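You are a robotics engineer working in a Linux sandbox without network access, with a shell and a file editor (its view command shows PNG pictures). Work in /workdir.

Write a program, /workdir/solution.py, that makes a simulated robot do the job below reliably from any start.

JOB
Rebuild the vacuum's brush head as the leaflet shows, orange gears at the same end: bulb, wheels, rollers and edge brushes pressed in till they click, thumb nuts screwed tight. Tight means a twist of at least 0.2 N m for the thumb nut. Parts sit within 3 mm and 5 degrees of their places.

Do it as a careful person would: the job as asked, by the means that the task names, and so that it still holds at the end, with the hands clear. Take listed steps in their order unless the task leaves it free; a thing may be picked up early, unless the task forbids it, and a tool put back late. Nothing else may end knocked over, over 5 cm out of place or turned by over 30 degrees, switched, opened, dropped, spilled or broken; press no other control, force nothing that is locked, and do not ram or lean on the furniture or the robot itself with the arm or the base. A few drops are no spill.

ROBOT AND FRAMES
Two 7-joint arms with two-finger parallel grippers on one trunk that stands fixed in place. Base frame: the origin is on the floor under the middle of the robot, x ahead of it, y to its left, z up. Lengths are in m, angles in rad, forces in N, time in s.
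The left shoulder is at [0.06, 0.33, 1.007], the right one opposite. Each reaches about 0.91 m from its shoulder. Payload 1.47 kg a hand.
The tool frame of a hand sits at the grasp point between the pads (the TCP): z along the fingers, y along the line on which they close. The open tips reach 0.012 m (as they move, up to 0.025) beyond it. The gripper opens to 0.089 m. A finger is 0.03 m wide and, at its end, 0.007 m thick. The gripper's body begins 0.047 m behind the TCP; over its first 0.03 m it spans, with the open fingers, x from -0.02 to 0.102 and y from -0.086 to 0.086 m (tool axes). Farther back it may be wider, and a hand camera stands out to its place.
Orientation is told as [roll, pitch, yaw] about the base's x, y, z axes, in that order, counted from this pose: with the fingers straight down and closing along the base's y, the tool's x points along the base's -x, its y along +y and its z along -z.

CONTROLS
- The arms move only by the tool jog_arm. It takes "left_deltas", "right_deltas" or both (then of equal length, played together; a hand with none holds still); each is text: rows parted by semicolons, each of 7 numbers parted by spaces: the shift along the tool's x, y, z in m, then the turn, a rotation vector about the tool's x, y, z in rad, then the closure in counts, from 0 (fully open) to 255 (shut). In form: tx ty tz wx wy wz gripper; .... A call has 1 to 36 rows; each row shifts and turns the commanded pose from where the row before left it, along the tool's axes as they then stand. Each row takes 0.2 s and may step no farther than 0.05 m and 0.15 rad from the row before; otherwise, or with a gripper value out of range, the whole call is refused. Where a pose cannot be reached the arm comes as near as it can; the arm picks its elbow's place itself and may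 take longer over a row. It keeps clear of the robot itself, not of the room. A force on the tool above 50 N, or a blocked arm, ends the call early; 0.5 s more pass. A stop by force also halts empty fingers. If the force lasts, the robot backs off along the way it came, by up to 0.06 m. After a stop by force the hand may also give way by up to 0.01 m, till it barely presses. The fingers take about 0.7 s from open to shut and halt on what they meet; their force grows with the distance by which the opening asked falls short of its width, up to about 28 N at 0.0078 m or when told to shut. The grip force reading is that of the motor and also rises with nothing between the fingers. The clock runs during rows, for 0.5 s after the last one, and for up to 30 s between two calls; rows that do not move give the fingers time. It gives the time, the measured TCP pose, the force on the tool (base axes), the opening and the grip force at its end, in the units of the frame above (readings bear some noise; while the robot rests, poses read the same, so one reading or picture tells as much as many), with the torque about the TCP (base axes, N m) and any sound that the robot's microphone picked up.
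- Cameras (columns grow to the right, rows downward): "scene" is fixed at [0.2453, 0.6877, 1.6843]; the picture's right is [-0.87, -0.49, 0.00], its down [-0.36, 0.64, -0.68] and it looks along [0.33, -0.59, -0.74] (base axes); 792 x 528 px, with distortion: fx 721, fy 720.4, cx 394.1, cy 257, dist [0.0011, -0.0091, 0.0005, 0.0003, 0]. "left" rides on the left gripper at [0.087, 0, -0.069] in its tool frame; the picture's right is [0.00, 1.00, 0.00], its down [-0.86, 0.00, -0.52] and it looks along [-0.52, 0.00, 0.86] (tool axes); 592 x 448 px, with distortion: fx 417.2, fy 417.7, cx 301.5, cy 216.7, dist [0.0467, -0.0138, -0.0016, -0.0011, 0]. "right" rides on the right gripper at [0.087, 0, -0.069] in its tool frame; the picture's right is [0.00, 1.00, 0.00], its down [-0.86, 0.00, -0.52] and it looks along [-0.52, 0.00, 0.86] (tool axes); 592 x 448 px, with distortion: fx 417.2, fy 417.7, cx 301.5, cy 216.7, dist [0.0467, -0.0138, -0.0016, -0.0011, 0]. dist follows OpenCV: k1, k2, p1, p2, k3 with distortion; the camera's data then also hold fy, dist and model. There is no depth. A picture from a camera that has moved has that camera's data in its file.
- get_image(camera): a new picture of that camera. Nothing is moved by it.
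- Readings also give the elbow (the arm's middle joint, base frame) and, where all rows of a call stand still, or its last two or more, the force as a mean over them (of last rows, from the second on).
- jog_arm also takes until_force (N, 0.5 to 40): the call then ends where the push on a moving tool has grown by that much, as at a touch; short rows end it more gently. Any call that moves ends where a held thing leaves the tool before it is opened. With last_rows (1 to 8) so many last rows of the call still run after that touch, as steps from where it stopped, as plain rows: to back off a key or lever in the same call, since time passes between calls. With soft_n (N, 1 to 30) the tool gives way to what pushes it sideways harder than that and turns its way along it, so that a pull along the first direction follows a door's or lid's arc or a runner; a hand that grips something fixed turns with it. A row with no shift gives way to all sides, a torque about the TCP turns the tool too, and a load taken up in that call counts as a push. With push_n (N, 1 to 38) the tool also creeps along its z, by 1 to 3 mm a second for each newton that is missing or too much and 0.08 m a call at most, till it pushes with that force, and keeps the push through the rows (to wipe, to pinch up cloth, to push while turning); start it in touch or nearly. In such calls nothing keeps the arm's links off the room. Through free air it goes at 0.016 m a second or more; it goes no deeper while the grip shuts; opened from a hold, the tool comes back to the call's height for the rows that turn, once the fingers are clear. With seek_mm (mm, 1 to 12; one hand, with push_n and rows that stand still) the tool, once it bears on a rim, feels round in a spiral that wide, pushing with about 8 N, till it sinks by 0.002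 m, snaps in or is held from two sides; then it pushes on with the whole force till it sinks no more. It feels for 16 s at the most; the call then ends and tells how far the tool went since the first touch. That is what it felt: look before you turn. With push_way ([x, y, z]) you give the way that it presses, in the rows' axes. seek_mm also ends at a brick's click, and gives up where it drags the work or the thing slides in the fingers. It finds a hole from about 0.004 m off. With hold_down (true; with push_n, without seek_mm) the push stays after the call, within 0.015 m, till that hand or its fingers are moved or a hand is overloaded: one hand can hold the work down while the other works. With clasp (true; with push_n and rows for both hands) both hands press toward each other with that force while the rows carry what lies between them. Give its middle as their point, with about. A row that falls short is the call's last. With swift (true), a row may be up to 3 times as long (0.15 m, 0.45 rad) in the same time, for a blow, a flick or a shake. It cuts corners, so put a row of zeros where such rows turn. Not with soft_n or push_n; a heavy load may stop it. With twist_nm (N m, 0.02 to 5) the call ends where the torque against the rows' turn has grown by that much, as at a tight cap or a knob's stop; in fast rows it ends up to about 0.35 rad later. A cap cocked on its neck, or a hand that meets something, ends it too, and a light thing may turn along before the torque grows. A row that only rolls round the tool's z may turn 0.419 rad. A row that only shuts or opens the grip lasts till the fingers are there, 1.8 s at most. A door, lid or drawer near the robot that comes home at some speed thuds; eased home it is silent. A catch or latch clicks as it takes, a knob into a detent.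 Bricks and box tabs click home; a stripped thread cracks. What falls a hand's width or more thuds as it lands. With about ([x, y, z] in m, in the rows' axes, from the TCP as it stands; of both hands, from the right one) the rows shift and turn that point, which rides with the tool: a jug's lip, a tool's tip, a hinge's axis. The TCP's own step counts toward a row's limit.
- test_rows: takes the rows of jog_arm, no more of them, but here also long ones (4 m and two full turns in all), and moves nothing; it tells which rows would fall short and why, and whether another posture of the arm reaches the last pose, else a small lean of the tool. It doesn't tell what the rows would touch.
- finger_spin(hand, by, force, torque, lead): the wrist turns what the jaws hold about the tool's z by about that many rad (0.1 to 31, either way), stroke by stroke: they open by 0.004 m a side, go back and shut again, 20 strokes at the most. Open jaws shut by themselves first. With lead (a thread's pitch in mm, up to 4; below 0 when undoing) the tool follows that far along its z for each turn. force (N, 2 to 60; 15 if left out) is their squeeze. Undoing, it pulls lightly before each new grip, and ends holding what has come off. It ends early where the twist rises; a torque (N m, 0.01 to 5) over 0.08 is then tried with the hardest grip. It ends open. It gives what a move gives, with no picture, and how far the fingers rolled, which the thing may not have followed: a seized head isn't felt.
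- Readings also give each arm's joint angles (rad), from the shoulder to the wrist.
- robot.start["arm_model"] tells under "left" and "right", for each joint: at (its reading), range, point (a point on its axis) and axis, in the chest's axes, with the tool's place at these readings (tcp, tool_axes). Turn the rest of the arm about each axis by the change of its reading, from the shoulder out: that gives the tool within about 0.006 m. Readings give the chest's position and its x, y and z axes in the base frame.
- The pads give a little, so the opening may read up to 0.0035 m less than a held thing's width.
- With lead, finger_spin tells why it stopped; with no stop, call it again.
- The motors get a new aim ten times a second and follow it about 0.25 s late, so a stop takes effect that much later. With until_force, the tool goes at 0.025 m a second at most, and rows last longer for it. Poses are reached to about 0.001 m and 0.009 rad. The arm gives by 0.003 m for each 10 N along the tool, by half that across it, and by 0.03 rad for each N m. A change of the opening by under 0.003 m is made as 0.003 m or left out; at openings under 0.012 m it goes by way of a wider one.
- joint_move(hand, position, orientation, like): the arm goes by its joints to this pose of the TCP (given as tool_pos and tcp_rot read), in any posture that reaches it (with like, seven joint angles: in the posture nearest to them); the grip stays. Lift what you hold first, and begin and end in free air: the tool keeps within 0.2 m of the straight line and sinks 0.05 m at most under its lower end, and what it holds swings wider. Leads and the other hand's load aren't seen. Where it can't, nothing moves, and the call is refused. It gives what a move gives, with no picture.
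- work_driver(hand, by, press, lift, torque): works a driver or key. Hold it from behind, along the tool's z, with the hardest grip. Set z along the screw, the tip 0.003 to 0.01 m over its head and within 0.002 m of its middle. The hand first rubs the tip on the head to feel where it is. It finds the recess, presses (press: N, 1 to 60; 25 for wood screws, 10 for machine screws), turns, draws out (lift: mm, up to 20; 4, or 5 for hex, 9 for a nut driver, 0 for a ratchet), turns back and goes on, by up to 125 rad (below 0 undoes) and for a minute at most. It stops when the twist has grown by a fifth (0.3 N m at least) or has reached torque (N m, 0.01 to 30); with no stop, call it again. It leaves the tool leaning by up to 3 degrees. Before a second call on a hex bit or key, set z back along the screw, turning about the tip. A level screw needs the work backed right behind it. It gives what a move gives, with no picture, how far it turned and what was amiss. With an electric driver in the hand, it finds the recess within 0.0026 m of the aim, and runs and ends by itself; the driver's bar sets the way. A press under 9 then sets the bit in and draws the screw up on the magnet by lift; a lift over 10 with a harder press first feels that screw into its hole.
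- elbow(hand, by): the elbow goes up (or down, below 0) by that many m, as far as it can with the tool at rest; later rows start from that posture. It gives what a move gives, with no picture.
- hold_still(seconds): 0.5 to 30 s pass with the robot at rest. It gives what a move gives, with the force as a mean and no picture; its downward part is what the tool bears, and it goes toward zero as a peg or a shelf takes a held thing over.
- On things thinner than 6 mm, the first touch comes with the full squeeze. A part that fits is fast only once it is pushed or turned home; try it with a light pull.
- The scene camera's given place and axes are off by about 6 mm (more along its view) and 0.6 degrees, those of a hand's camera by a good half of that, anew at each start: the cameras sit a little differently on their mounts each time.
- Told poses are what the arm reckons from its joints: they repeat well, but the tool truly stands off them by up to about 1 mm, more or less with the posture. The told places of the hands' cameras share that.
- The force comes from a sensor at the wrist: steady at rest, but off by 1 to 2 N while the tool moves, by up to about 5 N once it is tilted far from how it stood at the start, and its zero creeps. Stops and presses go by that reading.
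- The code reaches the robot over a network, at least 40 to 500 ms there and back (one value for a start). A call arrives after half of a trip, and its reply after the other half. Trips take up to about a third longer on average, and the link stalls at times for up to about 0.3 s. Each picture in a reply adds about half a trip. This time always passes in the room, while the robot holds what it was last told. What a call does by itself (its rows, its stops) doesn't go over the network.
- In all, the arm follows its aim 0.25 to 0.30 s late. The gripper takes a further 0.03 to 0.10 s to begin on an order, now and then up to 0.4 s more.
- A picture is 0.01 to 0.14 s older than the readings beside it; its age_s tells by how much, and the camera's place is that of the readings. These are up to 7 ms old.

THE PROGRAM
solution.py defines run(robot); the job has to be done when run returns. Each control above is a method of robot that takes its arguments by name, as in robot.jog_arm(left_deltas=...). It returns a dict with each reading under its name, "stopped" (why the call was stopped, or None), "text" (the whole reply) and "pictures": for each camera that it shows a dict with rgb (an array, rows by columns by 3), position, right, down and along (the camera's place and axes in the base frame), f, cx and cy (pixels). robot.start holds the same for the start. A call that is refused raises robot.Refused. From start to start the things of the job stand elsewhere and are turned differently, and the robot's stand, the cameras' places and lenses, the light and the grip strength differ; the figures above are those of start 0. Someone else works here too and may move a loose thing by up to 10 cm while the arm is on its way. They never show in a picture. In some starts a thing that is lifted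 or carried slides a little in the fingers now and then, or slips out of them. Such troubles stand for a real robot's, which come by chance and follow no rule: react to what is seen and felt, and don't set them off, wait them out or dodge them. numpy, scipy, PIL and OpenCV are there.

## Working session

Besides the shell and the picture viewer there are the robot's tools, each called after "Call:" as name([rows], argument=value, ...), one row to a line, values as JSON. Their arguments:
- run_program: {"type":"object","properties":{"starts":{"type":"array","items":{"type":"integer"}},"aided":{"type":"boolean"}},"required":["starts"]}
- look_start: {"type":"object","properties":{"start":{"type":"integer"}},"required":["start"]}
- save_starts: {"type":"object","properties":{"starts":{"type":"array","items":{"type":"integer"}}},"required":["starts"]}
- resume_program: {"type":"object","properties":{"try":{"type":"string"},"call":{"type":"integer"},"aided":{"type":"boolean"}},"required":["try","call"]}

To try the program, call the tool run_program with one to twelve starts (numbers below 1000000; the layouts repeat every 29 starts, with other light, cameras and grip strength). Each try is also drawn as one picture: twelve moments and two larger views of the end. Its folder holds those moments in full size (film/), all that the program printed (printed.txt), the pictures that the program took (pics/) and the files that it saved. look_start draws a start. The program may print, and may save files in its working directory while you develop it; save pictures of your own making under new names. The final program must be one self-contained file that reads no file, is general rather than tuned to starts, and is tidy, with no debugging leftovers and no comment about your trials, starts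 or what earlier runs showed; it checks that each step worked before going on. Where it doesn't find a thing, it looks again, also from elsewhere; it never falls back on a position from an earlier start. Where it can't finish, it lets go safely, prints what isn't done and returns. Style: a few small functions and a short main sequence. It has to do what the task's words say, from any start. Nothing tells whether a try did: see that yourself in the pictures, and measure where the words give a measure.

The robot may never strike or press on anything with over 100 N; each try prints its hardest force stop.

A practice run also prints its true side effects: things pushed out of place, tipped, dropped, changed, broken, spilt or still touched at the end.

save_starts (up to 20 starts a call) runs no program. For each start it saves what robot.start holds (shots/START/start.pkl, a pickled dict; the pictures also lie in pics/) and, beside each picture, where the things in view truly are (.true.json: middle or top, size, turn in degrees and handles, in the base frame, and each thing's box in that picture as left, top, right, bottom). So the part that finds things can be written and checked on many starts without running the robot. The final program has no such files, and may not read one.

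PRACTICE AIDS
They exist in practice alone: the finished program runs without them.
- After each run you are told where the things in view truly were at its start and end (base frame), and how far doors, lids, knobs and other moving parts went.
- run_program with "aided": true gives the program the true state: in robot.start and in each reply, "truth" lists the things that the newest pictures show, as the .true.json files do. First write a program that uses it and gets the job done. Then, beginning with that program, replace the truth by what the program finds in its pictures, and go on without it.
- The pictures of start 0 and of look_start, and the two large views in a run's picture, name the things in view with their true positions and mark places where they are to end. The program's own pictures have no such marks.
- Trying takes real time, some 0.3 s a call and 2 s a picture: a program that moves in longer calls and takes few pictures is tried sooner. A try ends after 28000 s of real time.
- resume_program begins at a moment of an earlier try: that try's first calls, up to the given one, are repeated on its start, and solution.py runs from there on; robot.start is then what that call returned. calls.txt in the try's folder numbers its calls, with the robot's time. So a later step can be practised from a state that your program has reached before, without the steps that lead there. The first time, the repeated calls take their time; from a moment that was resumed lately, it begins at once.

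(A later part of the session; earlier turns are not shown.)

View /workdir/view/a.png

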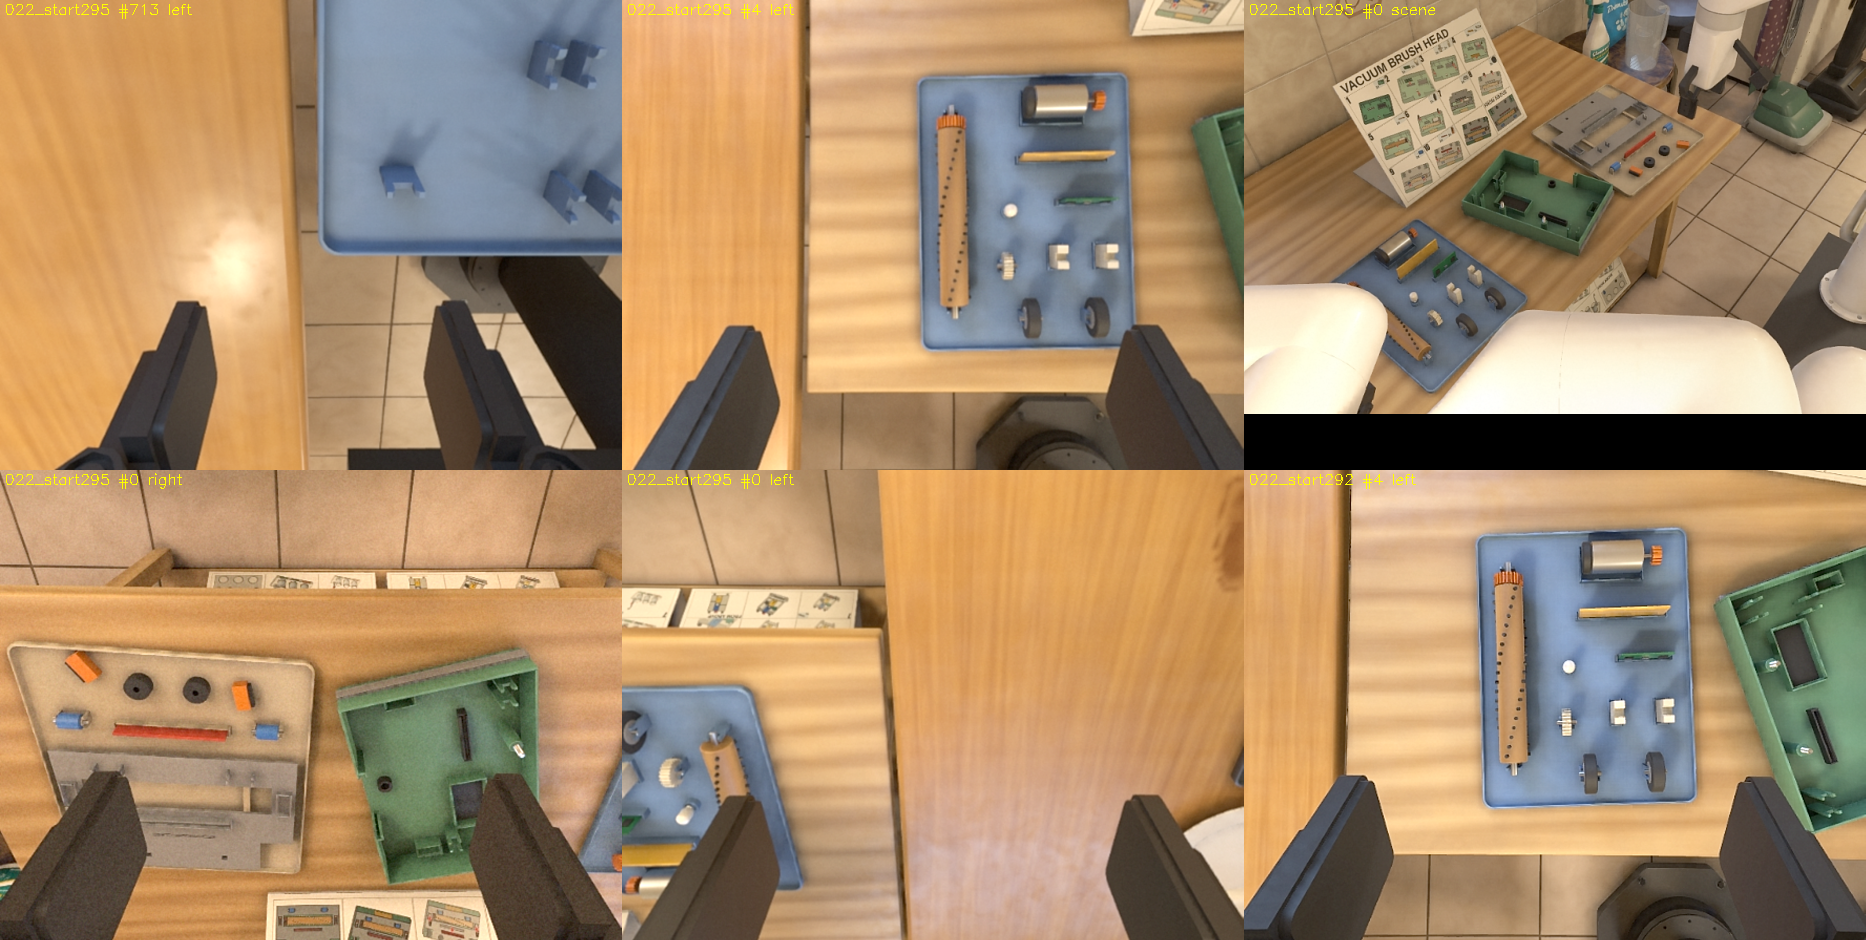

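```bash
cd /workdir; ls; wc -l src/* dev/*; cat dev/build.sh; cat src/a_geom.py src/b_things.py
```

```text
dev
pics
runs
shots
solution.py
src
start0
view
     233 src/a_geom.py
     146 src/b_things.py
     229 src/c_view.py
     143 src/d_arm.py
     295 src/e_bench.py
     102 src/f_drag.py
     478 src/g_parts.py
      68 dev/ba.py
      70 dev/base.py
      57 dev/base2.py
      37 dev/brief.py
       5 dev/build.sh
      17 dev/cam.py
      43 dev/crop.py
      92 dev/drops.pkl
       8 dev/e1.py
       7 dev/ed.py
      25 dev/ex1.py
       4 dev/ex10.py
       3 dev/ex11.py
      35 dev/ex12.py
      30 dev/ex13.py
      40 dev/ex2.py
      33 dev/ex3.py
      11 dev/ex4.py
      15 dev/ex5.py
       8 dev/ex6.py
      12 dev/ex7.py
      13 dev/ex8.py
      19 dev/ex9.py
      17 dev/fake.py
      16 dev/lay.py
      15 dev/lay2.py
      24 dev/lg.py
      38 dev/logwrap.py
      21 dev/mf1.pkl
      68 dev/mf1.py
      12 dev/mf2.pkl
      69 dev/mf2.py
      37 dev/mk13.py
      15 dev/modelfit.py
      45 dev/models0.py
      22 dev/models1.py
      16 dev/mont.py
      42 dev/off.py
      10 dev/ov.py
      35 dev/refit.py
       5 dev/rep.py
       4 dev/s.sh
      81 dev/tr.py
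  145586 dev/views0.pkl
       9 dev/z.py
  148465 total
#!/bin/bash
# build.sh [extra files...]: dev build of solution.py with call logging;  build.sh final: the plain one
cd /workdir
if [ "$1" = final ]; then cat src/*.py > solution.py; else cat src/*.py dev/tr.py "$@" dev/logwrap.py > solution.py; fi
python3 -c "import ast;ast.parse(open('/workdir/solution.py').read())" && wc -l solution.py
import functools
import itertools
from collections import namedtuple

import cv2
import numpy as np
from scipy.spatial import KDTree
from scipy.spatial.transform import Rotation

MM = 1e-3
TABLE = 0.75                                 # height of the table top
DOWN = np.diag([-1.0, 1.0, -1.0, 1.0])       # a hand with its fingers straight down
X, Y, Z = range(3)


class Trouble(Exception):
    """A step did not work out."""


# ---------------------------------------------------------------- poses (4 x 4, metres)

def shift(x=0.0, y=0.0, z=0.0):
    pose = np.eye(4)
    pose[:3, 3] = x, y, z
    return pose


def turn(x=0.0, y=0.0, z=0.0):
    pose = np.eye(4)
    pose[:3, :3] = cv2.Rodrigues(np.array([x, y, z], float))[0]
    return pose


def at(x=0.0, y=0.0, z=0.0, yaw=0.0):
    """A pose from millimetres and degrees."""
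    return shift(x * MM, y * MM, z * MM) @ turn(z=np.radians(yaw))


def nudge(pose, step):
    """A pose shifted, and turned about its own origin, along the axes that it is given in."""
    return shift(*pose[:3, 3] + step[:3]) @ turn(*step[3:]) @ shift(*-pose[:3, 3]) @ pose


def steps(pose):
    return np.r_[pose[:3, 3], Rotation.from_matrix(pose[:3, :3]).as_rotvec()]


def inv(pose):
    return np.linalg.inv(pose)


def carry(pose, points):
    return np.asarray(points) @ pose[:3, :3].T + pose[:3, 3]


def yaw_of(pose):
    return np.arctan2(pose[1, 0], pose[0, 0])


def raised(pose, by):
    return shift(z=by) @ pose


def backed(hand, by):
    return hand @ shift(z=-by)


def attitude_of(pose):
    return shift(*-pose[:3, 3]) @ pose


def apart(a, b):
    """The distance and the angle between two poses."""
    return np.linalg.norm(steps(inv(a) @ b).reshape(2, 3), axis=1)


def wrap(angle):
    return (angle + np.pi) % (2 * np.pi) - np.pi


def unit(vectors):
    return vectors / np.maximum(np.linalg.norm(vectors, axis=-1, keepdims=True), 1e-12)


def best(results):
    """The result with the highest score, which is the first item of each."""
    return max(results, key=lambda result: result[0], default=None)


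# ---------------------------------------------------------------- shapes (given in mm)

def box(x, y, z):
    """A box from three ranges; a single number means that far to either side."""
    return [("box", np.array([(-r, r) if np.isscalar(r) else sorted(r) for r in (x, y, z)]).T * MM)]


def rod(axis, span, radius, centre=(0, 0, 0), rims=True):
    span = (-span, span) if np.isscalar(span) else span
    middle = np.array(centre, float)
    middle[axis] = np.mean(span)
    return [("rod", (axis, middle * MM, radius * MM, np.ptp(span) / 2 * MM, rims))]


def ball(centre, radius):
    return [("ball", (np.array(centre) * MM, radius * MM))]


def pocket(x, y, half_x, half_y, z, wall):
    """Four walls round an opening."""
    return [solid for s in (-1, 1) for solid in
            box((x + s * half_x, x + s * (half_x + wall)), (y - half_y - wall, y + half_y + wall), z)
            + box((x - half_x, x + half_x), (y + s * half_y, y + s * (half_y + wall)), z)]


def forks(x, y, apart, half_y, notch, z):
    """Two notched plates for an axle; z is their foot, the notch's floor and their top."""
    return [solid for px in (x - apart, x + apart) for solid in
            box((px - 1.5, px + 1.5), (y - half_y, y + half_y), z[:2])
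            + box((px - 1.5, px + 1.5), (y - half_y, y - notch), z[1:])
            + box((px - 1.5, px + 1.5), (y + notch, y + half_y), z[1:])]


def spread(length, pitch):
    count = max(int(length / pitch + 0.637), 1)
    return (np.arange(count) + 0.5) / count


class Shape:
    """Boxes, rods and balls: gives points on their outlines and tells what they hide."""

    def __init__(self, solids, pitch=2.0):
        self.pitch = pitch * MM
        self.boxes = np.array([s for kind, s in solids if kind == "box"]).reshape(-1, 2, 3)
        self.rods = [s for kind, s in solids if kind == "rod"]
        self.balls = [s for kind, s in solids if kind == "ball"]
        edges = [np.zeros((0, 6))] + [self.box_edges(*b) for b in self.boxes]
        self.edges = np.vstack(edges + [self.rod_rims(*r[:4]) for r in self.rods if r[4]])
        self.skin = np.unique(np.vstack([self.outline(eye)[:, :3] for eye in np.r_[np.eye(3), 1 - np.eye(3), [[1, 1, -1]]]]), axis=0)
        self.radius, self.low, self.high = np.linalg.norm(self.skin, axis=1).max(), self.skin.min(0), self.skin.max(0)

    def box_edges(self, low, high):
        edges = []
        for axis, a, b in itertools.product(range(3), (low, high), (low, high)):
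            along = low[axis] + spread(high[axis] - low[axis], self.pitch) * (high[axis] - low[axis])
            edge = np.zeros((len(along), 6))
            edge[:, axis], edge[:, axis + 3] = along, 1
            edge[:, (axis + 1) % 3], edge[:, (axis + 2) % 3] = a[(axis + 1) % 3], b[(axis + 2) % 3]
            sides = np.delete(np.eye(3), axis, 0) * 0.05 * MM
            filled = sum(self.holds(edge[:, :3] + s @ sides) * 1 for s in np.array([[1, 1], [1, -1], [-1, 1], [-1, -1]]))
            edges.append(edge[filled % 2 == 1])         # seams within a flat face don't show
        return np.vstack(edges)

    def holds(self, points):
        return ((points[:, None] > self.boxes[:, 0]) & (points[:, None] < self.boxes[:, 1])).all(2).any(1)

    def circle(self, middle, radius, u, v):
        angle = 2 * np.pi * spread(max(2 * np.pi * radius, 8 * self.pitch), self.pitch)[:, None]
        return np.c_[middle + radius * (np.cos(angle) * u + np.sin(angle) * v), np.cos(angle) * v - np.sin(angle) * u]

    def rod_rims(self, axis, middle, radius, half):
        along, u, v = np.roll(np.eye(3), -axis, 0)
        return np.vstack([self.circle(middle + s * half * along, radius, u, v) for s in (-1, 1)])

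    def outline(self, eye):
        """Rows of point and tangent on all edges, with the silhouettes seen from eye."""
        lines = [self.edges]
        for axis, middle, radius, half, _ in self.rods:
            along = np.eye(3)[axis]
            out = (eye - middle) * (1 - along)
            cos = min(radius / max(np.linalg.norm(out), 1e-9), 1)
            line = middle + (2 * spread(2 * half, self.pitch)[:, None] - 1) * half * along
            for side in (-1, 1):
                normal = cos * unit(out) + side * np.sqrt(1 - cos ** 2) * np.cross(along, unit(out))
                lines.append(np.c_[line + radius * normal, np.tile(along, (len(line), 1))])
        for middle, radius in self.balls:
            sight = unit(eye - middle)
            u = unit(np.cross(sight, [0.6, 0.8, 0]))
            lines.append(self.circle(middle, radius, u, np.cross(sight, u)))
        return np.vstack(lines)

    def near(self, points, margin):
        """Which of the points lie within a margin of the shape's bounds."""
        return ((points > self.low - margin) & (points < self.high + margin)).all(1)

    def distance(self, points):
        """How far each point is from the shape (below 0 inside)."""
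        beyond = [np.maximum(self.boxes[:, 0] - points[:, None], points[:, None] - self.boxes[:, 1])]
        for axis, middle, radius, half, _ in self.rods:
            out = np.linalg.norm(np.delete(points - middle, axis, 1), axis=1) - radius
            beyond.append(np.c_[out, np.abs(points - middle)[:, axis] - half, out * 0 - 1][:, None])
        for middle, radius in self.balls:
            beyond.append(np.c_[np.linalg.norm(points - middle, axis=1) - radius, -np.ones((len(points), 2))][:, None])
        beyond = np.hstack(beyond)
        return (np.linalg.norm(np.maximum(beyond, 0), axis=2) + np.minimum(beyond.max(2), 0)).min(1)

    def hides(self, points, eye):
        """Which of the points lie behind the shape, seen from eye."""
        skin, ray = 0.1 * MM, eye - points + 1e-9

        def slab(low, high, start, way):
            a, b = (low - start) / way, (high - start) / way
            return np.minimum(a, b), np.maximum(a, b)

        def round_span(start, way, radius):
            a, b = (way * way).sum(1), (start * way).sum(1)
            gap = b * b - a * ((start * start).sum(1) - radius ** 2)
            root = np.sqrt(np.abs(gap)) * np.sign(gap)
            return (-b - root) / a, (-b + root) / a

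        enter, leave = slab(self.boxes[:, 0] + skin, self.boxes[:, 1] - skin, points[:, None], ray[:, None])
        hidden = (np.maximum(enter.max(2), 0) < np.minimum(leave.min(2), 1)).any(1)
        for axis, middle, radius, half, _ in self.rods:
            across, start = 1 - np.eye(3)[axis], points - middle
            a, b = round_span(start * across, ray * across, radius - skin)
            c, d = slab(skin - half, half - skin, start[:, axis], ray[:, axis])
            hidden |= np.maximum(np.maximum(a, c), 0) < np.minimum(np.minimum(b, d), 1)
        for middle, radius in self.balls:
            a, b = round_span(points - middle, ray, radius - skin)
            hidden |= np.maximum(a, 0) < b
        return hidden


def gap(shape, pose, things, enough=0.0):
    """The least distance from a shape to any of the things, told up to 12 mm, and no further down than enough."""
    least = 0.012
    for thing in things:
        relative = inv(pose) @ thing.pose
        if least < enough or not shape.near(relative[None, :3, 3], thing.shape.radius + least).any():
            continue
        for solid, points in (shape, carry(relative, thing.shape.skin)), (thing.shape, carry(inv(relative), shape.skin)):
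            near = points[solid.near(points, least)]
            least = min(solid.distance(near).min(), least) if len(near) else least
    return least


# ---------------------------------------------------------------- the things of the job
# Millimetres. In the shell, x runs to the gears' end, y to the rear wheels and z up.

def mirrored(half):
    return half(-1) + half(1)


def tray(half_x, half_y):
    return box(half_x, half_y, (0, 4)) + pocket(0, 0, half_x - 3, half_y - 3, (4, 11.3), 3)


SHELL = (box(140, 95, (0, 4.2)) + box(140, (92, 95), (4, 44)) + pocket(-50, 30, 30.8, 1.6, (4, 15), 2.6)
         + pocket(50, 26, 36.3, 19.3, (4, 18), 2.6) + box((13.7, 86.3), (6.7, 45.3), (4, 8)) + rod(Z, (4, 13.6), 8.9, (0, -69, 0))
         + forks(102, -1.1, 7.5, 7.7, 3.25, (4, 22, 31.6))
         + mirrored(lambda s: box((s * 137, s * 140), 95, (4, 44)) + box((s * 46.4, s * 140), (-95, -92), (4, 44))
                    + box((s * 46.4, s * 55), (-87.8, -84.8), (4, 44)) + box((s * 52.2, s * 55), (-95, -84.8), (4, 44))
                    + box((s * 140, s * 144), 93, (6, 19.6)) + pocket(s * 119, -33, 7, 14, (4, 20), 2.6)
                    + forks(s * 115, 67, 9.5, 7.7, 3.25, (4, 39.4, 48.3))
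                    + rod(Z, (4, 44), 7.2, (s * 50, 73, 0)) + rod(Z, (44, 59), 3.1, (s * 50, 73, 0))))
DRIVE_TRAY = (tray(125, 165) + pocket(72.5, 10, 30.6, 1.4, (4, 12.4), 2.8) + pocket(47.5, 62, 52, 2, (4, 12.4), 2.8)
              + pocket(38.5, 128.5, 35.3, 18.7, (4, 12.4), 2.8) + rod(Z, (4, 11.4), 8.9, (-17.5, 0, 0))
              + forks(-22.5, -64.6, 7.5, 7.5, 3.2, (4, 20.5, 26.4))
              + mirrored(lambda s: pocket(65 + s * 27.5, -55, 6.5, 13.5, (4, 12.4), 2.8)
                         + forks(40 + s * 37.5, -124.6, 9.4, 7.6, 3.2, (4, 26.2, 32.6))
                         + box((-93, -77), (s * 114.3, s * 117.3), (4, 24))))
SOLE_TRAY = (tray(152.5, 165) + pocket(0, -72, 61.2, 2.7, (4, 12.2), 2.4)
             + mirrored(lambda s: forks(s * 105, -80, 14.3, 6, 2.8, (4, 13.7, 18.9))
                        + box((s * 76, s * 84), (-25, 141), (4, 12))))
PLATE = (box(140.2, (-95.2, -54.9), (0, 3)) + box(140.2, (-11.1, 41.2), (0, 3)) + box(97.2, (41, 69.8), (0, 3))
         + box(97.2, (76.3, 95.2), (0, 3)) + box(46.8, (41, 95.2), (0, 3)) + pocket(0, 3, 60.8, 2.7, (3, 13), 2.9)
         + mirrored(lambda s: box((s * 110.9, s * 140.2), (-95.2, 41.2), (0, 3)) + box((s * 53.2, s * 97.2), (41, 95.2), (0, 3))
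                    + pocket(s * 127, -33.1, 7.1, 15.6, (3, 12.2), 2.9) + forks(s * 75, -75, 14.5, 6.4, 2.8, (3, 10.4, 16.6))))
BOARD = box(30, 1, 18.7) + box(3.5, 3, (-1, 5)) + mirrored(lambda s: box((s * 15, s * 25), 2.8, (-5, 6)))
BULB = rod(Z, (1, 8.8), 7.2, rims=False) + ball((0, 0, 8.8), 7.2) + ball((0, 0, 1), 7.2) + rod(Z, (-16, -5), 5)
IDLER = rod(X, 5.2, 15.1) + rod(X, 11.8, 2.4)
BLOCK = box(6.1, 13.1, (-20, 10.2)) + mirrored(lambda s: box(6.1, (s * 4.8, s * 13.1), (10.2, 20)))
MOTOR = rod(X, (-35, -27.3), 18.3) + rod(X, (-27.3, 34.6), 18.1) + rod(X, (34.6, 45.4), 2) + rod(X, (45.4, 56), 9.6)
LENS = box(51.2, 1.6, 20)
ROLL = rod(X, (-108, 108.7), 16.3) + rod(X, 123.5, 3.7)
WHEEL = rod(X, 6.6, 22.4) + rod(X, 7, 12.8) + rod(X, 12.8, 2.5)
NUT = rod(Z, 6, 13) + rod(Z, (5.9, 6.05), 2.6)
ROLLER = rod(X, 11.9, 8.2) + rod(X, 17.8, 1.8, rims=False)
SQUEEGEE = box(59.8, 2, 10.5)
BRUSH = box(5.7, 14.7, (-9.3, 6.3)) + box(3.8, 12.6, (6.3, 9.7))

# Each thing's main colour, as the logarithms of red and of blue over green.
HUES = {"shell": (-0.23, -0.28), "drive tray": (-0.12, 0.17), "sole tray": (0.21, -0.31), "circuit board": (-0.42, -0.33),
        "bulb": (0.06, -0.05), "idler gear": (0.1, -0.14), "bearing block": (0.1, -0.14), "motor": (0.15, -0.2),
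        "lens": (0.3, -0.7), "brush roll": (0.36, -0.44), "rear wheel": (0.06, -0.03), "sole plate": (0.11, -0.11),
        "thumb nut": (0.14, -0.16), "front roller": (-0.33, 0.33), "squeegee": (0.94, -0.28), "edge brush": (0.6, -0.68)}


class Frame:
    """A pose that rides on another frame, or stands by itself. What is loose lies flat on a floor, in any turn."""

    def __init__(self, base=None, local=np.eye(4), loose=False):
        self.base, self.local, self.loose = base, local, loose

    @property
    def ground(self):
        return np.eye(4) if self.base is None else self.base.pose

    @property
    def pose(self):
        return self.ground @ self.local

    def put(self, pose, base):
        self.base = base
        self.local = inv(self.ground) @ pose

    def rides_on(self, frame):
        return self is frame or (self.base is not None and self.base.rides_on(frame))


class Thing(Frame):
    """A frame with a shape, the turns about z that leave it the same, and the attitudes in which it may lie loose."""

    def __init__(self, name, solids, base, local=np.eye(4), turns=(0,), rests=(), loose=False):
        super().__init__(base, local, loose)
        self.name, self.shape, self.rests = name, Shape(solids), [turn(), *rests]
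        self.turns = [at(yaw=yaw) for yaw in turns]
        self.sure = 0.5 if len(turns) > 2 else 0.37        # the support from which it counts as seen

    @property
    def points(self):
        return carry(self.pose, self.shape.skin)


# The fingers close along that axis of the part, on that width, with their tips at that height over the spot.
Grip = namedtuple("Grip", "axis width tips spot", defaults=[(0, 0, 0)])


class Part(Thing):
    """A thing with its seat and the grips that take it there.

    For a part that lies astray there are further grips, the rolls about x that leave it the same,
    and the attitudes in which it stays standing when it is let go.
    """

    def __init__(self, name, solids, base, local, seat, grips, odd_grips=(), rolls=(0,), stands=(turn(),), clicks=False,
                 turns=(0, 180), **options):
        super().__init__(name, solids, base, local, turns, **options)
        self.seat, self.grips, self.odd_grips, self.stands, self.clicks = seat, grips, list(odd_grips), stands, clicks
        self.plan = None                                    # how it was last taken up, and where to
        self.alike = np.array([same @ turn(x=np.radians(roll)) for same in self.turns for roll in rolls])


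def parts_in_order(shell, drive, sole):
    """The parts in the order of the leaflet's steps."""
    both, any_angle = (1, -1), range(0, 360, 20)

    def ends(axis, width, tips, x):
        return [Grip(axis, width, tips, (s * x, 0, 0)) for s in both]

    plate = Part("sole plate", PLATE, sole, at(0, 58, 12.3), Frame(shell, at(z=44)), [Grip(Y, 11.2, 1.5, (0, 3, 3))],
                 turns=[0], stands=(), loose=True)
    return [
        Part("circuit board", BOARD, drive, at(72.5, 10, 23), Frame(shell, at(-50, 30, 23)), [Grip(Y, 6, -5)],
             [Grip(X, 60, -1.5, (0, 0, -8)), *ends(Z, 37.4, -1.5, 29)], turns=[0], stands=()),
        Part("bulb", BULB, drive, at(-17.5, 0, 20.2), Frame(shell, at(0, -69, 20.2)), [Grip(Y, 14.2, -4.5), Grip(Y, 14.2, -2, (0, 0, 4))],
             [Grip(Y, 10, -3, (0, 0, -19))], turns=any_angle, stands=(), clicks=True),
        Part("idler gear", IDLER, drive, at(-22.5, -64.6, 23), Frame(shell, at(102, -1.1, 27.5)), [Grip(Y, 30, -10), Grip(Y, 30, -3)],
             [Grip(X, 10.4, 4)], rolls=any_angle),
        *[Part("bearing block", BLOCK, drive, at(65 + s * 27.5, -55, 24.1), Frame(shell, at(s * 119, -33, 24.2)),
               [Grip(Y, 26.2, 0), Grip(X, 12.2, 11.8)],
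               [Grip(axis, width, -1, (0, 0, z)) for axis, width in ((Y, 26.2), (X, 12.2)) for z in (8, -8)]) for s in both],
        Part("motor", MOTOR, drive, at(38.5, 128.5, 22), Frame(shell, at(50, 26, 26)), [Grip(Y, 36.2, -6.5)],
             ends(Y, 36.2, -4, 18), turns=[0], rolls=any_angle),
        Part("lens", LENS, drive, at(47.5, 62, 24.1), Frame(shell, at(0, -90, 24.2)), [Grip(Y, 3.2, 3)],
             [*ends(Z, 40, -0.5, 40), *ends(Y, 3.2, 0, 35)], rolls=(0, 180), stands=()),
        Part("brush roll", ROLL, drive, at(-85, 0, 27.8, 90), Frame(shell, at(0, -33, 39)), [Grip(Y, 34.5, -11)],
             [Grip(Y, 34.5, -4), *ends(Y, 34.5, -4, 35)], turns=[0], rolls=any_angle),
        *[Part("rear wheel", WHEEL, drive, at(40 + s * 37.5, -124.6, 28.9), Frame(shell, at(s * 115, 67, 42.5)),
               [Grip(X, 13.6, 8)], [Grip(Y, 44.8, -4)], rolls=any_angle, clicks=True) for s in both],
        plate,
        *[Part("thumb nut", NUT, sole, at(z=10.2), Frame(shell, at(s * 50, 73, 54.5)), [Grip(Y, 26, -4.5)],
               [Grip(Y, 26, 0, (0, 0, 2))], turns=any_angle, rolls=(0, 180), loose=True) for s in both],
        *[Part("front roller", ROLLER, sole, at(s * 105, -80, 15.8), Frame(plate, at(s * 75, -75, 12.2)),
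               [Grip(Y, 16.4, -7), Grip(Y, 16.4, -2)], rolls=any_angle, clicks=True) for s in both],
        Part("squeegee", SQUEEGEE, sole, at(0, -72, 14.3), Frame(plate, at(0, 3, 13.5)), [Grip(Y, 4, 1.5)],
             [*ends(Z, 21, -0.9, 42), *ends(Y, 4, 0, 40)], rolls=(0, 180), stands=()),
        *[Part("edge brush", BRUSH, sole, at(z=13.3), Frame(plate, at(s * 127, -33.1, 12.3)),
               [Grip(Y, 29.4, 1), Grip(X, 11.4, 1), Grip(Y, 29.4, 0, (0, 0, 3))], [Grip(X, 11.4, -3), Grip(Z, 19, -3)],
               rests=[turn(y=np.pi / 2)], stands=[turn(y=-0.26)], loose=True, clicks=True) for s in both]]
```

```bash
cd /workdir; cat src/c_view.py src/d_arm.py
```

```text
# ---------------------------------------------------------------- pictures and model fitting

MOUNT = np.array([[0, -0.856, -0.517, 0.0867],       # a hand's camera in its tool frame
                  [1, 0, 0, 0],
                  [0, -0.517, 0.856, -0.0692],
                  [0, 0, 0, 1.0]])


def tip_reach(opening):
    """How far the finger tips stand beyond the TCP."""
    return np.interp(opening, [0, 0.02, 0.04, 0.06, 0.075, 0.089], [0.025, 0.0249, 0.0237, 0.0209, 0.0173, 0.012])


@functools.cache
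def hand_shape(opening_mm, grown=0):
    """The fingers, the gripper with its camera and the wrist, in the tool frame."""
    inner, tip = opening_mm / 2 - grown, tip_reach(opening_mm * MM) / MM + grown
    sections = [(10, 7, 0, 3), (13, 7, 3, 6), (15.5, 7, 6, 38), (12, 14, 9.5, 38), (16, 17, 38, 80), (9, 30, 50, 58), (9, 50, 58, 80)]
    fingers = mirrored(lambda s: [solid for wide, thick, start, end in sections for solid in
                                  box(wide + grown, (s * inner, s * (inner + thick + 2 * grown)), (tip - end, tip - start))])
    body = box((-20, 50), max(60, inner + 42), (-77, -47)) + box((50, 102), 50, (-95, -47)) + rod(Z, (-250, -77), 48)
    return Shape(fingers) if grown else Shape(fingers + body, pitch=3)


class View:
    """A picture with its camera's lens and pose, and the hand that is in the way."""

    def __init__(self, picture, mount, tool, opening):
        self.focal = np.array([picture["f"], picture.get("fy", picture["f"])])
        self.centre = np.array([picture["cx"], picture["cy"]])
        self.dist = np.array(picture.get("dist", np.zeros(5)), float)
        self.mount, self.tool, self.fingers = mount, tool, hand_shape(round(opening / MM), grown=1)
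        tones = np.log(cv2.GaussianBlur(picture["rgb"].astype(np.float32), (0, 0), 0.8) + 12)
        grey = tones.mean(2, keepdims=True)
        self.tones = np.dstack([grey, cv2.GaussianBlur(tones - grey, (0, 0), 0.7) * 1.3])
        dx, dy = (cv2.Sobel(self.tones, cv2.CV_32F, *order, scale=1 / 8) for order in ((1, 0), (0, 1)))
        strength = (dx * dx + dy * dy).sum(2, keepdims=True) + 0.04 ** 2
        self.grain = np.dstack([(dx * dx - dy * dy).sum(2), 2 * (dx * dy).sum(2)]) / strength
        self.hues, self.gates = (tones - tones[..., 1:2])[..., ::2], {}

    def gate(self, thing):
        """Where the picture has a thing's colour, or is right next to it (0 to 1)."""
        if thing.name not in self.gates:
            hue = np.float32(HUES[thing.name])
            off = np.linalg.norm(self.hues - hue, axis=2) / (0.13 + 0.2 * np.linalg.norm(hue))
            fringe = 2 + int((0.004 if thing.name == "edge brush" else 0.001) / self.pixel_size(thing.pose[:3, 3]))
            self.gates[thing.name] = cv2.dilate((2 - off).clip(0, 1), np.ones((2 * fringe + 1,) * 2))
        return self.gates[thing.name]

    @property
    def camera(self):
        return self.tool @ self.mount.local

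    def pixels(self, points):
        x, y, z = carry(inv(self.camera), points).T
        x, y = (np.array([x, y]) / np.maximum(z, 1e-3)).clip(-1.2, 1.2)
        (k1, k2, p1, p2, k3), r = self.dist, x * x + y * y
        radial = 1 + r * (k1 + r * (k2 + r * k3))
        return self.centre + self.focal * np.c_[x * radial + 2 * p1 * x * y + p2 * (r + 2 * x * x),
                                                y * radial + 2 * p2 * x * y + p1 * (r + 2 * y * y)]

    def pixel_size(self, point):
        return np.linalg.norm(point - self.camera[:3, 3], axis=-1) / self.focal[0]

    def outline(self, thing, scene, spacing=3, framed=True):
        """Points so many pixels apart on what is in sight of a thing's outline (in its own frame), with their normals in the picture."""
        pose = thing.pose
        lines = thing.shape.outline((inv(pose) @ self.camera)[:3, 3])
        lines = lines[np.arange(0, len(lines), max(spacing * self.pixel_size(pose[:3, 3]) / thing.shape.pitch, 1)).astype(int)]
        points = carry(pose, lines[:, :3])
        pixels = self.pixels(points)
        way = self.pixels(carry(pose, lines[:, :3] + lines[:, 3:] * MM)) - pixels
        keep = np.linalg.norm(way, axis=1) * self.pixel_size(points) > 0.3 * MM
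        screens = [(other.shape, other.pose) for other in scene]
        if framed:
            keep &= ((pixels > 4) & (pixels < np.array(self.tones.shape[1::-1]) - 5)).all(1)
            screens.append((self.fingers, self.tool))
        for shape, place in screens:
            back = inv(place)
            keep[keep] = ~shape.hides(carry(back, points[keep]), (back @ self.camera)[:3, 3])
        return lines[keep, :3], unit(way[keep, ::-1] * [1, -1])

    def shows_gear(self, roll):
        """How orange the picture is where the brush roll's gear should be (0 to 1)."""
        eye = (inv(roll.pose) @ self.camera)[:3, 3]
        points = [np.array([x * MM, 0, 0]) + 0.017 * unit(eye * [0, 1, 1]) for x in (101, 103, 105)]
        red, blue = sample(self.hues, self.pixels(carry(roll.pose, points))[None])[0].mean(0)
        return np.clip((red - blue - 1) / 0.4, 0, 1)

    def blot_out(self, things):
        """Disregard the edges that these things account for."""
        clear = np.ones(self.grain.shape[:2], np.uint8)
        for _, thing, points, _ in traces([self], things, things):
            for pixel in np.rint(self.pixels(carry(thing.pose, points))).astype(int).tolist():
                cv2.circle(clear, pixel, 3, 0, -1)
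        self.grain *= clear[..., None]

    def edge_field(self, things, grid, cell):
        """For eight directions, how much the picture shows an edge of these things' colours at each point of a grid."""
        gate = np.max([self.gate(thing) for thing in things], axis=0)[..., None]
        grain = cv2.GaussianBlur(self.grain * gate, (0, 0), max(0.5 * cell / self.pixel_size(grid.mean((0, 1, 2))), 0.5))
        grain = np.array([sample(grain, self.pixels(layer.reshape(-1, 3)).reshape(*layer.shape[:2], 2)) for layer in grid])
        return np.array([np.rint(grain @ np.float32([40 * np.cos(way), 40 * np.sin(way)])) for way in np.arange(8) * np.pi / 4], np.int16)

    def nearest_edges(self, thing, pixels, normals, reach):
        """The offset to the likeliest edge along each normal, and how clear that edge is (0 to 1)."""
        offsets = np.arange(-reach - 0.5, reach + 0.6, 0.5)

        def tones(out, aside):
            return sample(self.tones, (pixels + aside * normals[:, ::-1] * [1, -1])[:, None] + (offsets + out)[:, None] * normals[:, None])

        contrast = np.linalg.norm(sum(tones(0.7, aside) - tones(-0.7, aside) for aside in (-1.5, 0, 1.5)), axis=2) / 4.2
        before, middle, after = contrast[:, :-2], contrast[:, 1:-1], contrast[:, 2:]
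        clear = (middle >= before) * (middle > after) * middle ** 2 / (middle ** 2 + 0.05 ** 2)
        clear *= sample(self.gate(thing), pixels[:, None] + offsets[1:-1, None] * normals[:, None])
        best = np.arange(len(pixels)), (clear * np.exp(-(offsets[1:-1] / reach) ** 2)).argmax(1)
        bend = np.maximum(2 * middle - before - after, 1e-9)[best]
        return offsets[1:-1][best[1]] + (0.25 * (after - before)[best] / bend).clip(-0.5, 0.5), clear[best]


def sample(image, pixels):
    return cv2.remap(image, pixels.astype(np.float32), None, cv2.INTER_LINEAR)


def doubled(normals):
    """Directions at twice the angle, so that opposite ones are alike; a view's grain is told in this way."""
    return np.c_[normals[:, 0] ** 2 - normals[:, 1] ** 2, 2 * normals[:, 0] * normals[:, 1]]


def traces(views, shown, scene, **options):
    found = [(view, thing, *view.outline(thing, scene, **options)) for view in views for thing in shown]
    return [trace for trace in found if len(trace[2])]


def support(view, shown, scene, strict=True):
    """How well a picture's edges bear out the outlines of these things: near 0 by chance, 1 at best.

    If strict, the direction in which they do so least counts most, so that one long edge is not enough.
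    """
    found, sought = np.zeros((2, 2)), 2.5 * np.eye(2)
    for _, thing, points, normals in traces([view], shown, scene):
        pixels = view.pixels(carry(thing.pose, points))[None]
        votes = (sample(view.grain, pixels)[0] * doubled(normals)).sum(1) * sample(view.gate(thing), pixels)[0]
        found, sought = found + normals.T * votes @ normals, sought + normals.T @ normals
    return np.sort(np.linalg.eigvals(np.linalg.solve(sought, found)).real) @ [0.7, 0.3] if strict else found.trace() / sought.trace()


def fit(views, shown, scene, free, reaches=(4, 3, 2.5, 2, 2)):
    """Move the free frames till the shown things' outlines lie on the pictures' edges.

    free tells for each frame how far it may be off (in mm and degrees, along the axes of what it rides on).
    """
    stiffness = np.concatenate([np.array(slack) * np.repeat([MM, np.pi / 180], 3) + 1e-6 for slack in free.values()]) ** -2
    moved, outlines = np.zeros(len(stiffness)), traces(views, shown, scene)
    for reach in reaches:
        normal_matrix, pull = np.diag(stiffness), -stiffness * moved
        for view, thing, points, normals in outlines:
            points, camera = carry(thing.pose, points), view.camera
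            offsets, clear = view.nearest_edges(thing, view.pixels(points), normals, reach)
            local = carry(inv(camera), points)
            push = np.c_[normals, -(normals * local[:, :2]).sum(1) / local[:, 2]] * view.focal[0] / local[:, 2:] @ camera[:3, :3].T
            slopes = []
            for frame in free:
                sign, axes, pose = (-1, view.tool, camera) if frame is view.mount else (thing.rides_on(frame), frame.ground, frame.pose)
                slopes += [sign * push @ axes[:3, :3], sign * np.cross(points - pose[:3, 3], push) @ axes[:3, :3]]
            slopes, weights = np.hstack(slopes), 0.3 * clear / (1 + (offsets / (0.35 * reach)) ** 2) ** 2
            normal_matrix += slopes.T @ (slopes * weights[:, None])
            pull += slopes.T @ (weights * offsets)
        step = np.linalg.solve(normal_matrix, pull)
        moved += step
        for frame, part in zip(free, step.reshape(-1, 6)):
            frame.local = nudge(frame.local, part)


def search(views, frame, shown, poses, reach, cell, count, allowed=None):
    """The likeliest poses of a frame: each of these is slid through a grid of cells, by up to reach along the base's axes."""
    origin, start, outlines = poses[0][:3, 3], frame.local, []
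    radius = max(np.linalg.norm((thing.pose - frame.pose)[:3, 3]) + thing.shape.radius for thing in shown)
    for pose in poses:
        frame.put(pose, frame.base)
        found = traces(views, shown, shown, spacing=radius / 11 / views[0].pixel_size(origin), framed=max(reach) < 0.03)
        outlines.append(np.vstack([np.zeros((0, 5))] + [
            np.c_[np.full(len(points), views.index(view)), np.rint(np.arctan2(*normals.T[::-1]) * 8 / np.pi) % 8,
                  np.rint((carry(thing.pose, points) - origin) / cell)[:, ::-1]] for view, thing, points, normals in found]).astype(int))
    frame.local, slide = start, np.ceil(np.array(reach[::-1]) / cell).astype(int)
    low, high = (pick(np.vstack(outlines)[:, 2:], axis=0, initial=0) for pick in (np.min, np.max))

    def cells(first, last):
        return origin + cell * (np.indices(last - first + 1).transpose(1, 2, 3, 0) + first)[..., ::-1]

    fields = [view.edge_field(shown, cells(low - slide, high + slide), cell) for view in views]
    places, (deep, wide, long), barred, peaks = cells(-slide, slide), 2 * slide + 1, -5000, []
    blank = np.zeros((deep, wide, long), np.int16)
    if allowed:
        blank[~allowed(places.reshape(-1, 3)).reshape(blank.shape)] = barred
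    for pose, outline in zip(poses, outlines):
        score = blank.copy()
        if allowed:
            score[places[:, 0, 0, 2] + (outline[:, 2].min(initial=0) + 1) * cell < TABLE] = barred
        for view, way, k, j, i in (outline - [0, 0, *low]).tolist():
            score += fields[view][way, k:k + deep, j:j + wide, i:i + long]
        for _ in range(3):
            peak = np.unravel_index(score.argmax(), score.shape)
            peaks.append((score[peak] / (len(outline) + 10), shift(*places[peak] - origin) @ pose))
            score[tuple(slice(max(index - 2, 0), index + 3) for index in peak)] = barred
    return varied(*map(np.array, zip(*peaks)), count, 1.5 * cell, radius)


def varied(scores, poses, count, least, radius):
    """So many well-scoring poses that are not much alike, and rather not all in one place."""
    chosen = []
    while len(chosen) < count and scores.max() > -1000:
        chosen.append(poses[scores.argmax()])
        distances = np.linalg.norm((poses - chosen[-1])[:, :3, 3], axis=1)
        angles = np.linalg.norm((poses - chosen[-1])[:, :3, :3], axis=(1, 2)) / 2 ** 0.5
        scores = np.where(distances + 0.5 * radius * angles < least, -np.inf, scores * np.where(distances < radius, 0.88, 1))
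    return chosen


def swept(pose, sweep, step):
    """A pose turned about the vertical by up to sweep either way, in steps."""
    return [nudge(pose, np.eye(6)[5] * angle) for angle in np.linspace(-sweep, sweep, 2 * int(sweep / step + 0.99) + 1)]


def glide(view, thing, shown, span, sweep, cell, count):
    """The likeliest poses of a thing that may have slid on the level by span, and turned by sweep."""
    return search([view], thing, shown, swept(thing.pose, sweep, 1.5 * cell / thing.shape.radius), (span, span, 0), cell, count)


# ---------------------------------------------------------------- arms

HOVER = TABLE + 0.145        # at this height of the TCP, a held part clears everything on the table


def hand_pose(point, yaw, lean=(0, 0)):
    """A hand turned by yaw (at pi its camera is on the far side), then leant by a level rotation vector."""
    return shift(*point) @ turn(*lean) @ turn(z=yaw) @ DOWN


def lean_of(pose):
    axis = np.cross([0, 0, -1.0], pose[:3, 2])
    return unit(axis)[:2] * np.arctan2(np.linalg.norm(axis), -pose[2, 2])


class Arm(Frame):
    """One arm with its gripper and camera; as a frame, it is the measured tool pose."""

    def __init__(self, robot, side):
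        super().__init__()
        self.robot, self.side, self.sign = robot, side, 1 if side == "left" else -1
        model, chest = robot.start["arm_model"][side], np.array(robot.start["chest position"])
        self.zero, self.limits = np.array(model["at"]), np.array(model["range"])
        self.pivots, self.axes = np.array(model["point"]) + chest, unit(np.array(model["axis"], float))
        self.zero_tool = shift(*(chest + model["tcp"])) @ turn(*Rotation.from_matrix(np.array(model["tool_axes"]).T).as_rotvec())
        self.shoulder = chest + [0.06, self.sign * 0.33, 0]
        self.mount = Frame(local=MOUNT)
        self.home = hand_pose([0.42, self.sign * 0.42, TABLE + 0.23], np.pi)
        self.closure = self.clicks = 0
        self.note(robot.start)
        self.aim = self.pose

    def note(self, reply):
        self.reply = reply
        self.clicks += "snap" in reply.get("heard", "")
        self.local = shift(*self.read("tool_pos")) @ turn(*Rotation.from_euler("xyz", self.read("tcp_rot")).as_rotvec()) @ DOWN

    def read(self, name):
        return self.reply[f"{self.side}_{name}"]

    def holds(self, width):
        return max(width - 0.005, 0.001) < self.read("gripper_width") < width + 0.004

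    def bearing(self, pose):
        return np.arctan2(*(pose[:3, 3] - self.shoulder)[1::-1])

    def heading(self, pose):
        """The hand's yaw, counted so that the wrist's stop is never crossed between two headings."""
        yaw = yaw_of(turn(*-lean_of(pose)) @ pose @ DOWN)
        return self.bearing(pose) + (yaw - self.bearing(pose)) % (2 * np.pi)

    def posture(self, pose):
        """The joint angles for a pose with the elbow up, or None where it is not within easy reach."""
        bearing = self.bearing(pose)
        angles = np.array([-self.sign * bearing, 0.6, 0, 1.5, 0, 0.9, self.sign * (self.heading(pose) - bearing - np.pi)])
        for _ in range(20):
            link, axes, pivots = np.eye(4), [], []
            for axis, pivot, angle in zip(self.axes, self.pivots, angles - self.zero):
                axes.append(link[:3, :3] @ axis)
                pivots.append(carry(link, pivot))
                link = link @ shift(*pivot) @ turn(*axis * angle) @ shift(*-pivot)
            tool = link @ self.zero_tool
            miss = np.r_[(pose - tool)[:3, 3], steps(pose @ inv(tool))[3:], -angles[2]]
            if np.abs(miss).max() < 1e-3:
                within = (angles > self.limits[:, 0] + 0.1).all() and (angles < self.limits[:, 1] - 0.1).all()
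                return angles if within and angles[3] > 0.62 and abs(angles[6]) < 2.8 else None
            slopes = np.vstack([np.cross(axes, tool[:3, 3] - pivots).T, np.transpose(axes), np.eye(7)[2]])
            step = np.linalg.solve(slopes.T @ slopes + 1e-4 * np.eye(7), slopes.T @ miss)
            angles += step / max(1, 2 * np.abs(step).max())
        return None

    def reaches(self, *poses):
        return all(self.posture(pose) is not None for pose in poses)

    def settle(self, pose):
        """Go through free air to a pose, taking the elbow-up posture."""
        try:
            self.note(self.robot.joint_move(hand=self.side, position=pose[:3, 3].tolist(), like=self.posture(pose).tolist(),
                                            orientation=Rotation.from_matrix((pose @ DOWN)[:3, :3]).as_euler("xyz").tolist()))
            self.aim = self.pose if self.reply["stopped"] else pose
        except self.robot.Refused:
            self.move(pose)

    def between(self, start, goal, pace):
        a, b = (np.r_[pose[:3, 3], self.heading(pose), lean_of(pose)] for pose in (start, goal))
        size = max(np.linalg.norm((b - a)[:3]) / pace, (abs(b[3] - a[3]) + np.linalg.norm((b - a)[4:])) / 0.14)
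        return [hand_pose(c[:3], c[3], c[4:]) for c in np.linspace(a, b, int(size + 1.999))[1:]]

    def jog(self, path, **options):
        rows = ";".join(" ".join(f"{x:.6f}" for x in steps(inv(a) @ b)) + f" {self.closure}" for a, b in zip(path, path[1:]))
        self.note(self.robot.jog_arm(**{f"{self.side}_deltas": rows}, **options))
        self.aim = self.pose
        return not self.reply["stopped"] and not any("out of reach" in key for key in self.reply)

    def move(self, *goals, pace=0.045, opening=None, **options):
        """Go through these poses; tells whether the last one was reached without a stop."""
        if opening is not None:
            self.closure = round(255 * np.clip(1 - opening / 0.089, 0, 1))
        path = [self.aim]
        for goal in goals:
            path += self.between(path[-1], goal, pace)
        path += path * (len(path) == 1)
        if not all(self.jog(path[first:first + 37], **options) for first in range(0, len(path) - 1, 36)):
            return False
        if (apart(path[-1], self.pose) < [0.002, 0.02]).all():      # so small a miss is mostly chance
            self.aim = nudge(path[-1], 0.35 * np.r_[(self.pose - path[-1])[:3, 3], steps(self.pose @ inv(path[-1]))[3:]])
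        return True

    def push(self, newtons, *path, **options):
        """Bear down with that force, on the way through these poses and for a moment at the last."""
        path = [self.pose, *path]
        self.jog(path + path[-1:] * 4, push_n=newtons, push_way=(self.pose[:3, :3].T @ [0, 0, -1]).tolist(), **options)

    def ease(self):
        """Take the strain out of the arm after a push."""
        self.push(2, soft_n=1)

    def rise(self, by, pace=0.045):
        return self.move(raised(self.pose, by), pace=pace)

    def travel(self, goal, opening=None):
        """Go up, across and down to a pose; gently, if something is held."""
        path = [raised(pose, max(HOVER - pose[2, 3], 0)) for pose in (self.pose, goal)]
        free = self.move(*path, goal, opening=opening, pace=0.03 if self.closure == 255 else 0.045)
        if free and apart(self.pose, goal)[0] > 0.003:
            self.move(goal)
        if apart(self.pose, goal)[0] > 0.01:
            raise Trouble(f"the {self.side} arm was stopped on its way: {self.reply['stopped']}")

    def park(self):
        """Go aside; what is held stays over the table."""
        home = shift(x=0.18 * (self.closure == 255)) @ self.home
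        if apart(self.aim, home)[0] > 0.01:
            if self.pose[2, 2] < -0.4:
                self.travel(home)
            if abs(self.read("joint angles")[2]) > 0.25 or self.pose[2, 2] > -0.9:
                self.settle(home)

    def look(self):
        picture = self.robot.get_image(camera=self.side)["pictures"][self.side]
        return View(picture, self.mount, self.pose, self.read("gripper_width"))
```

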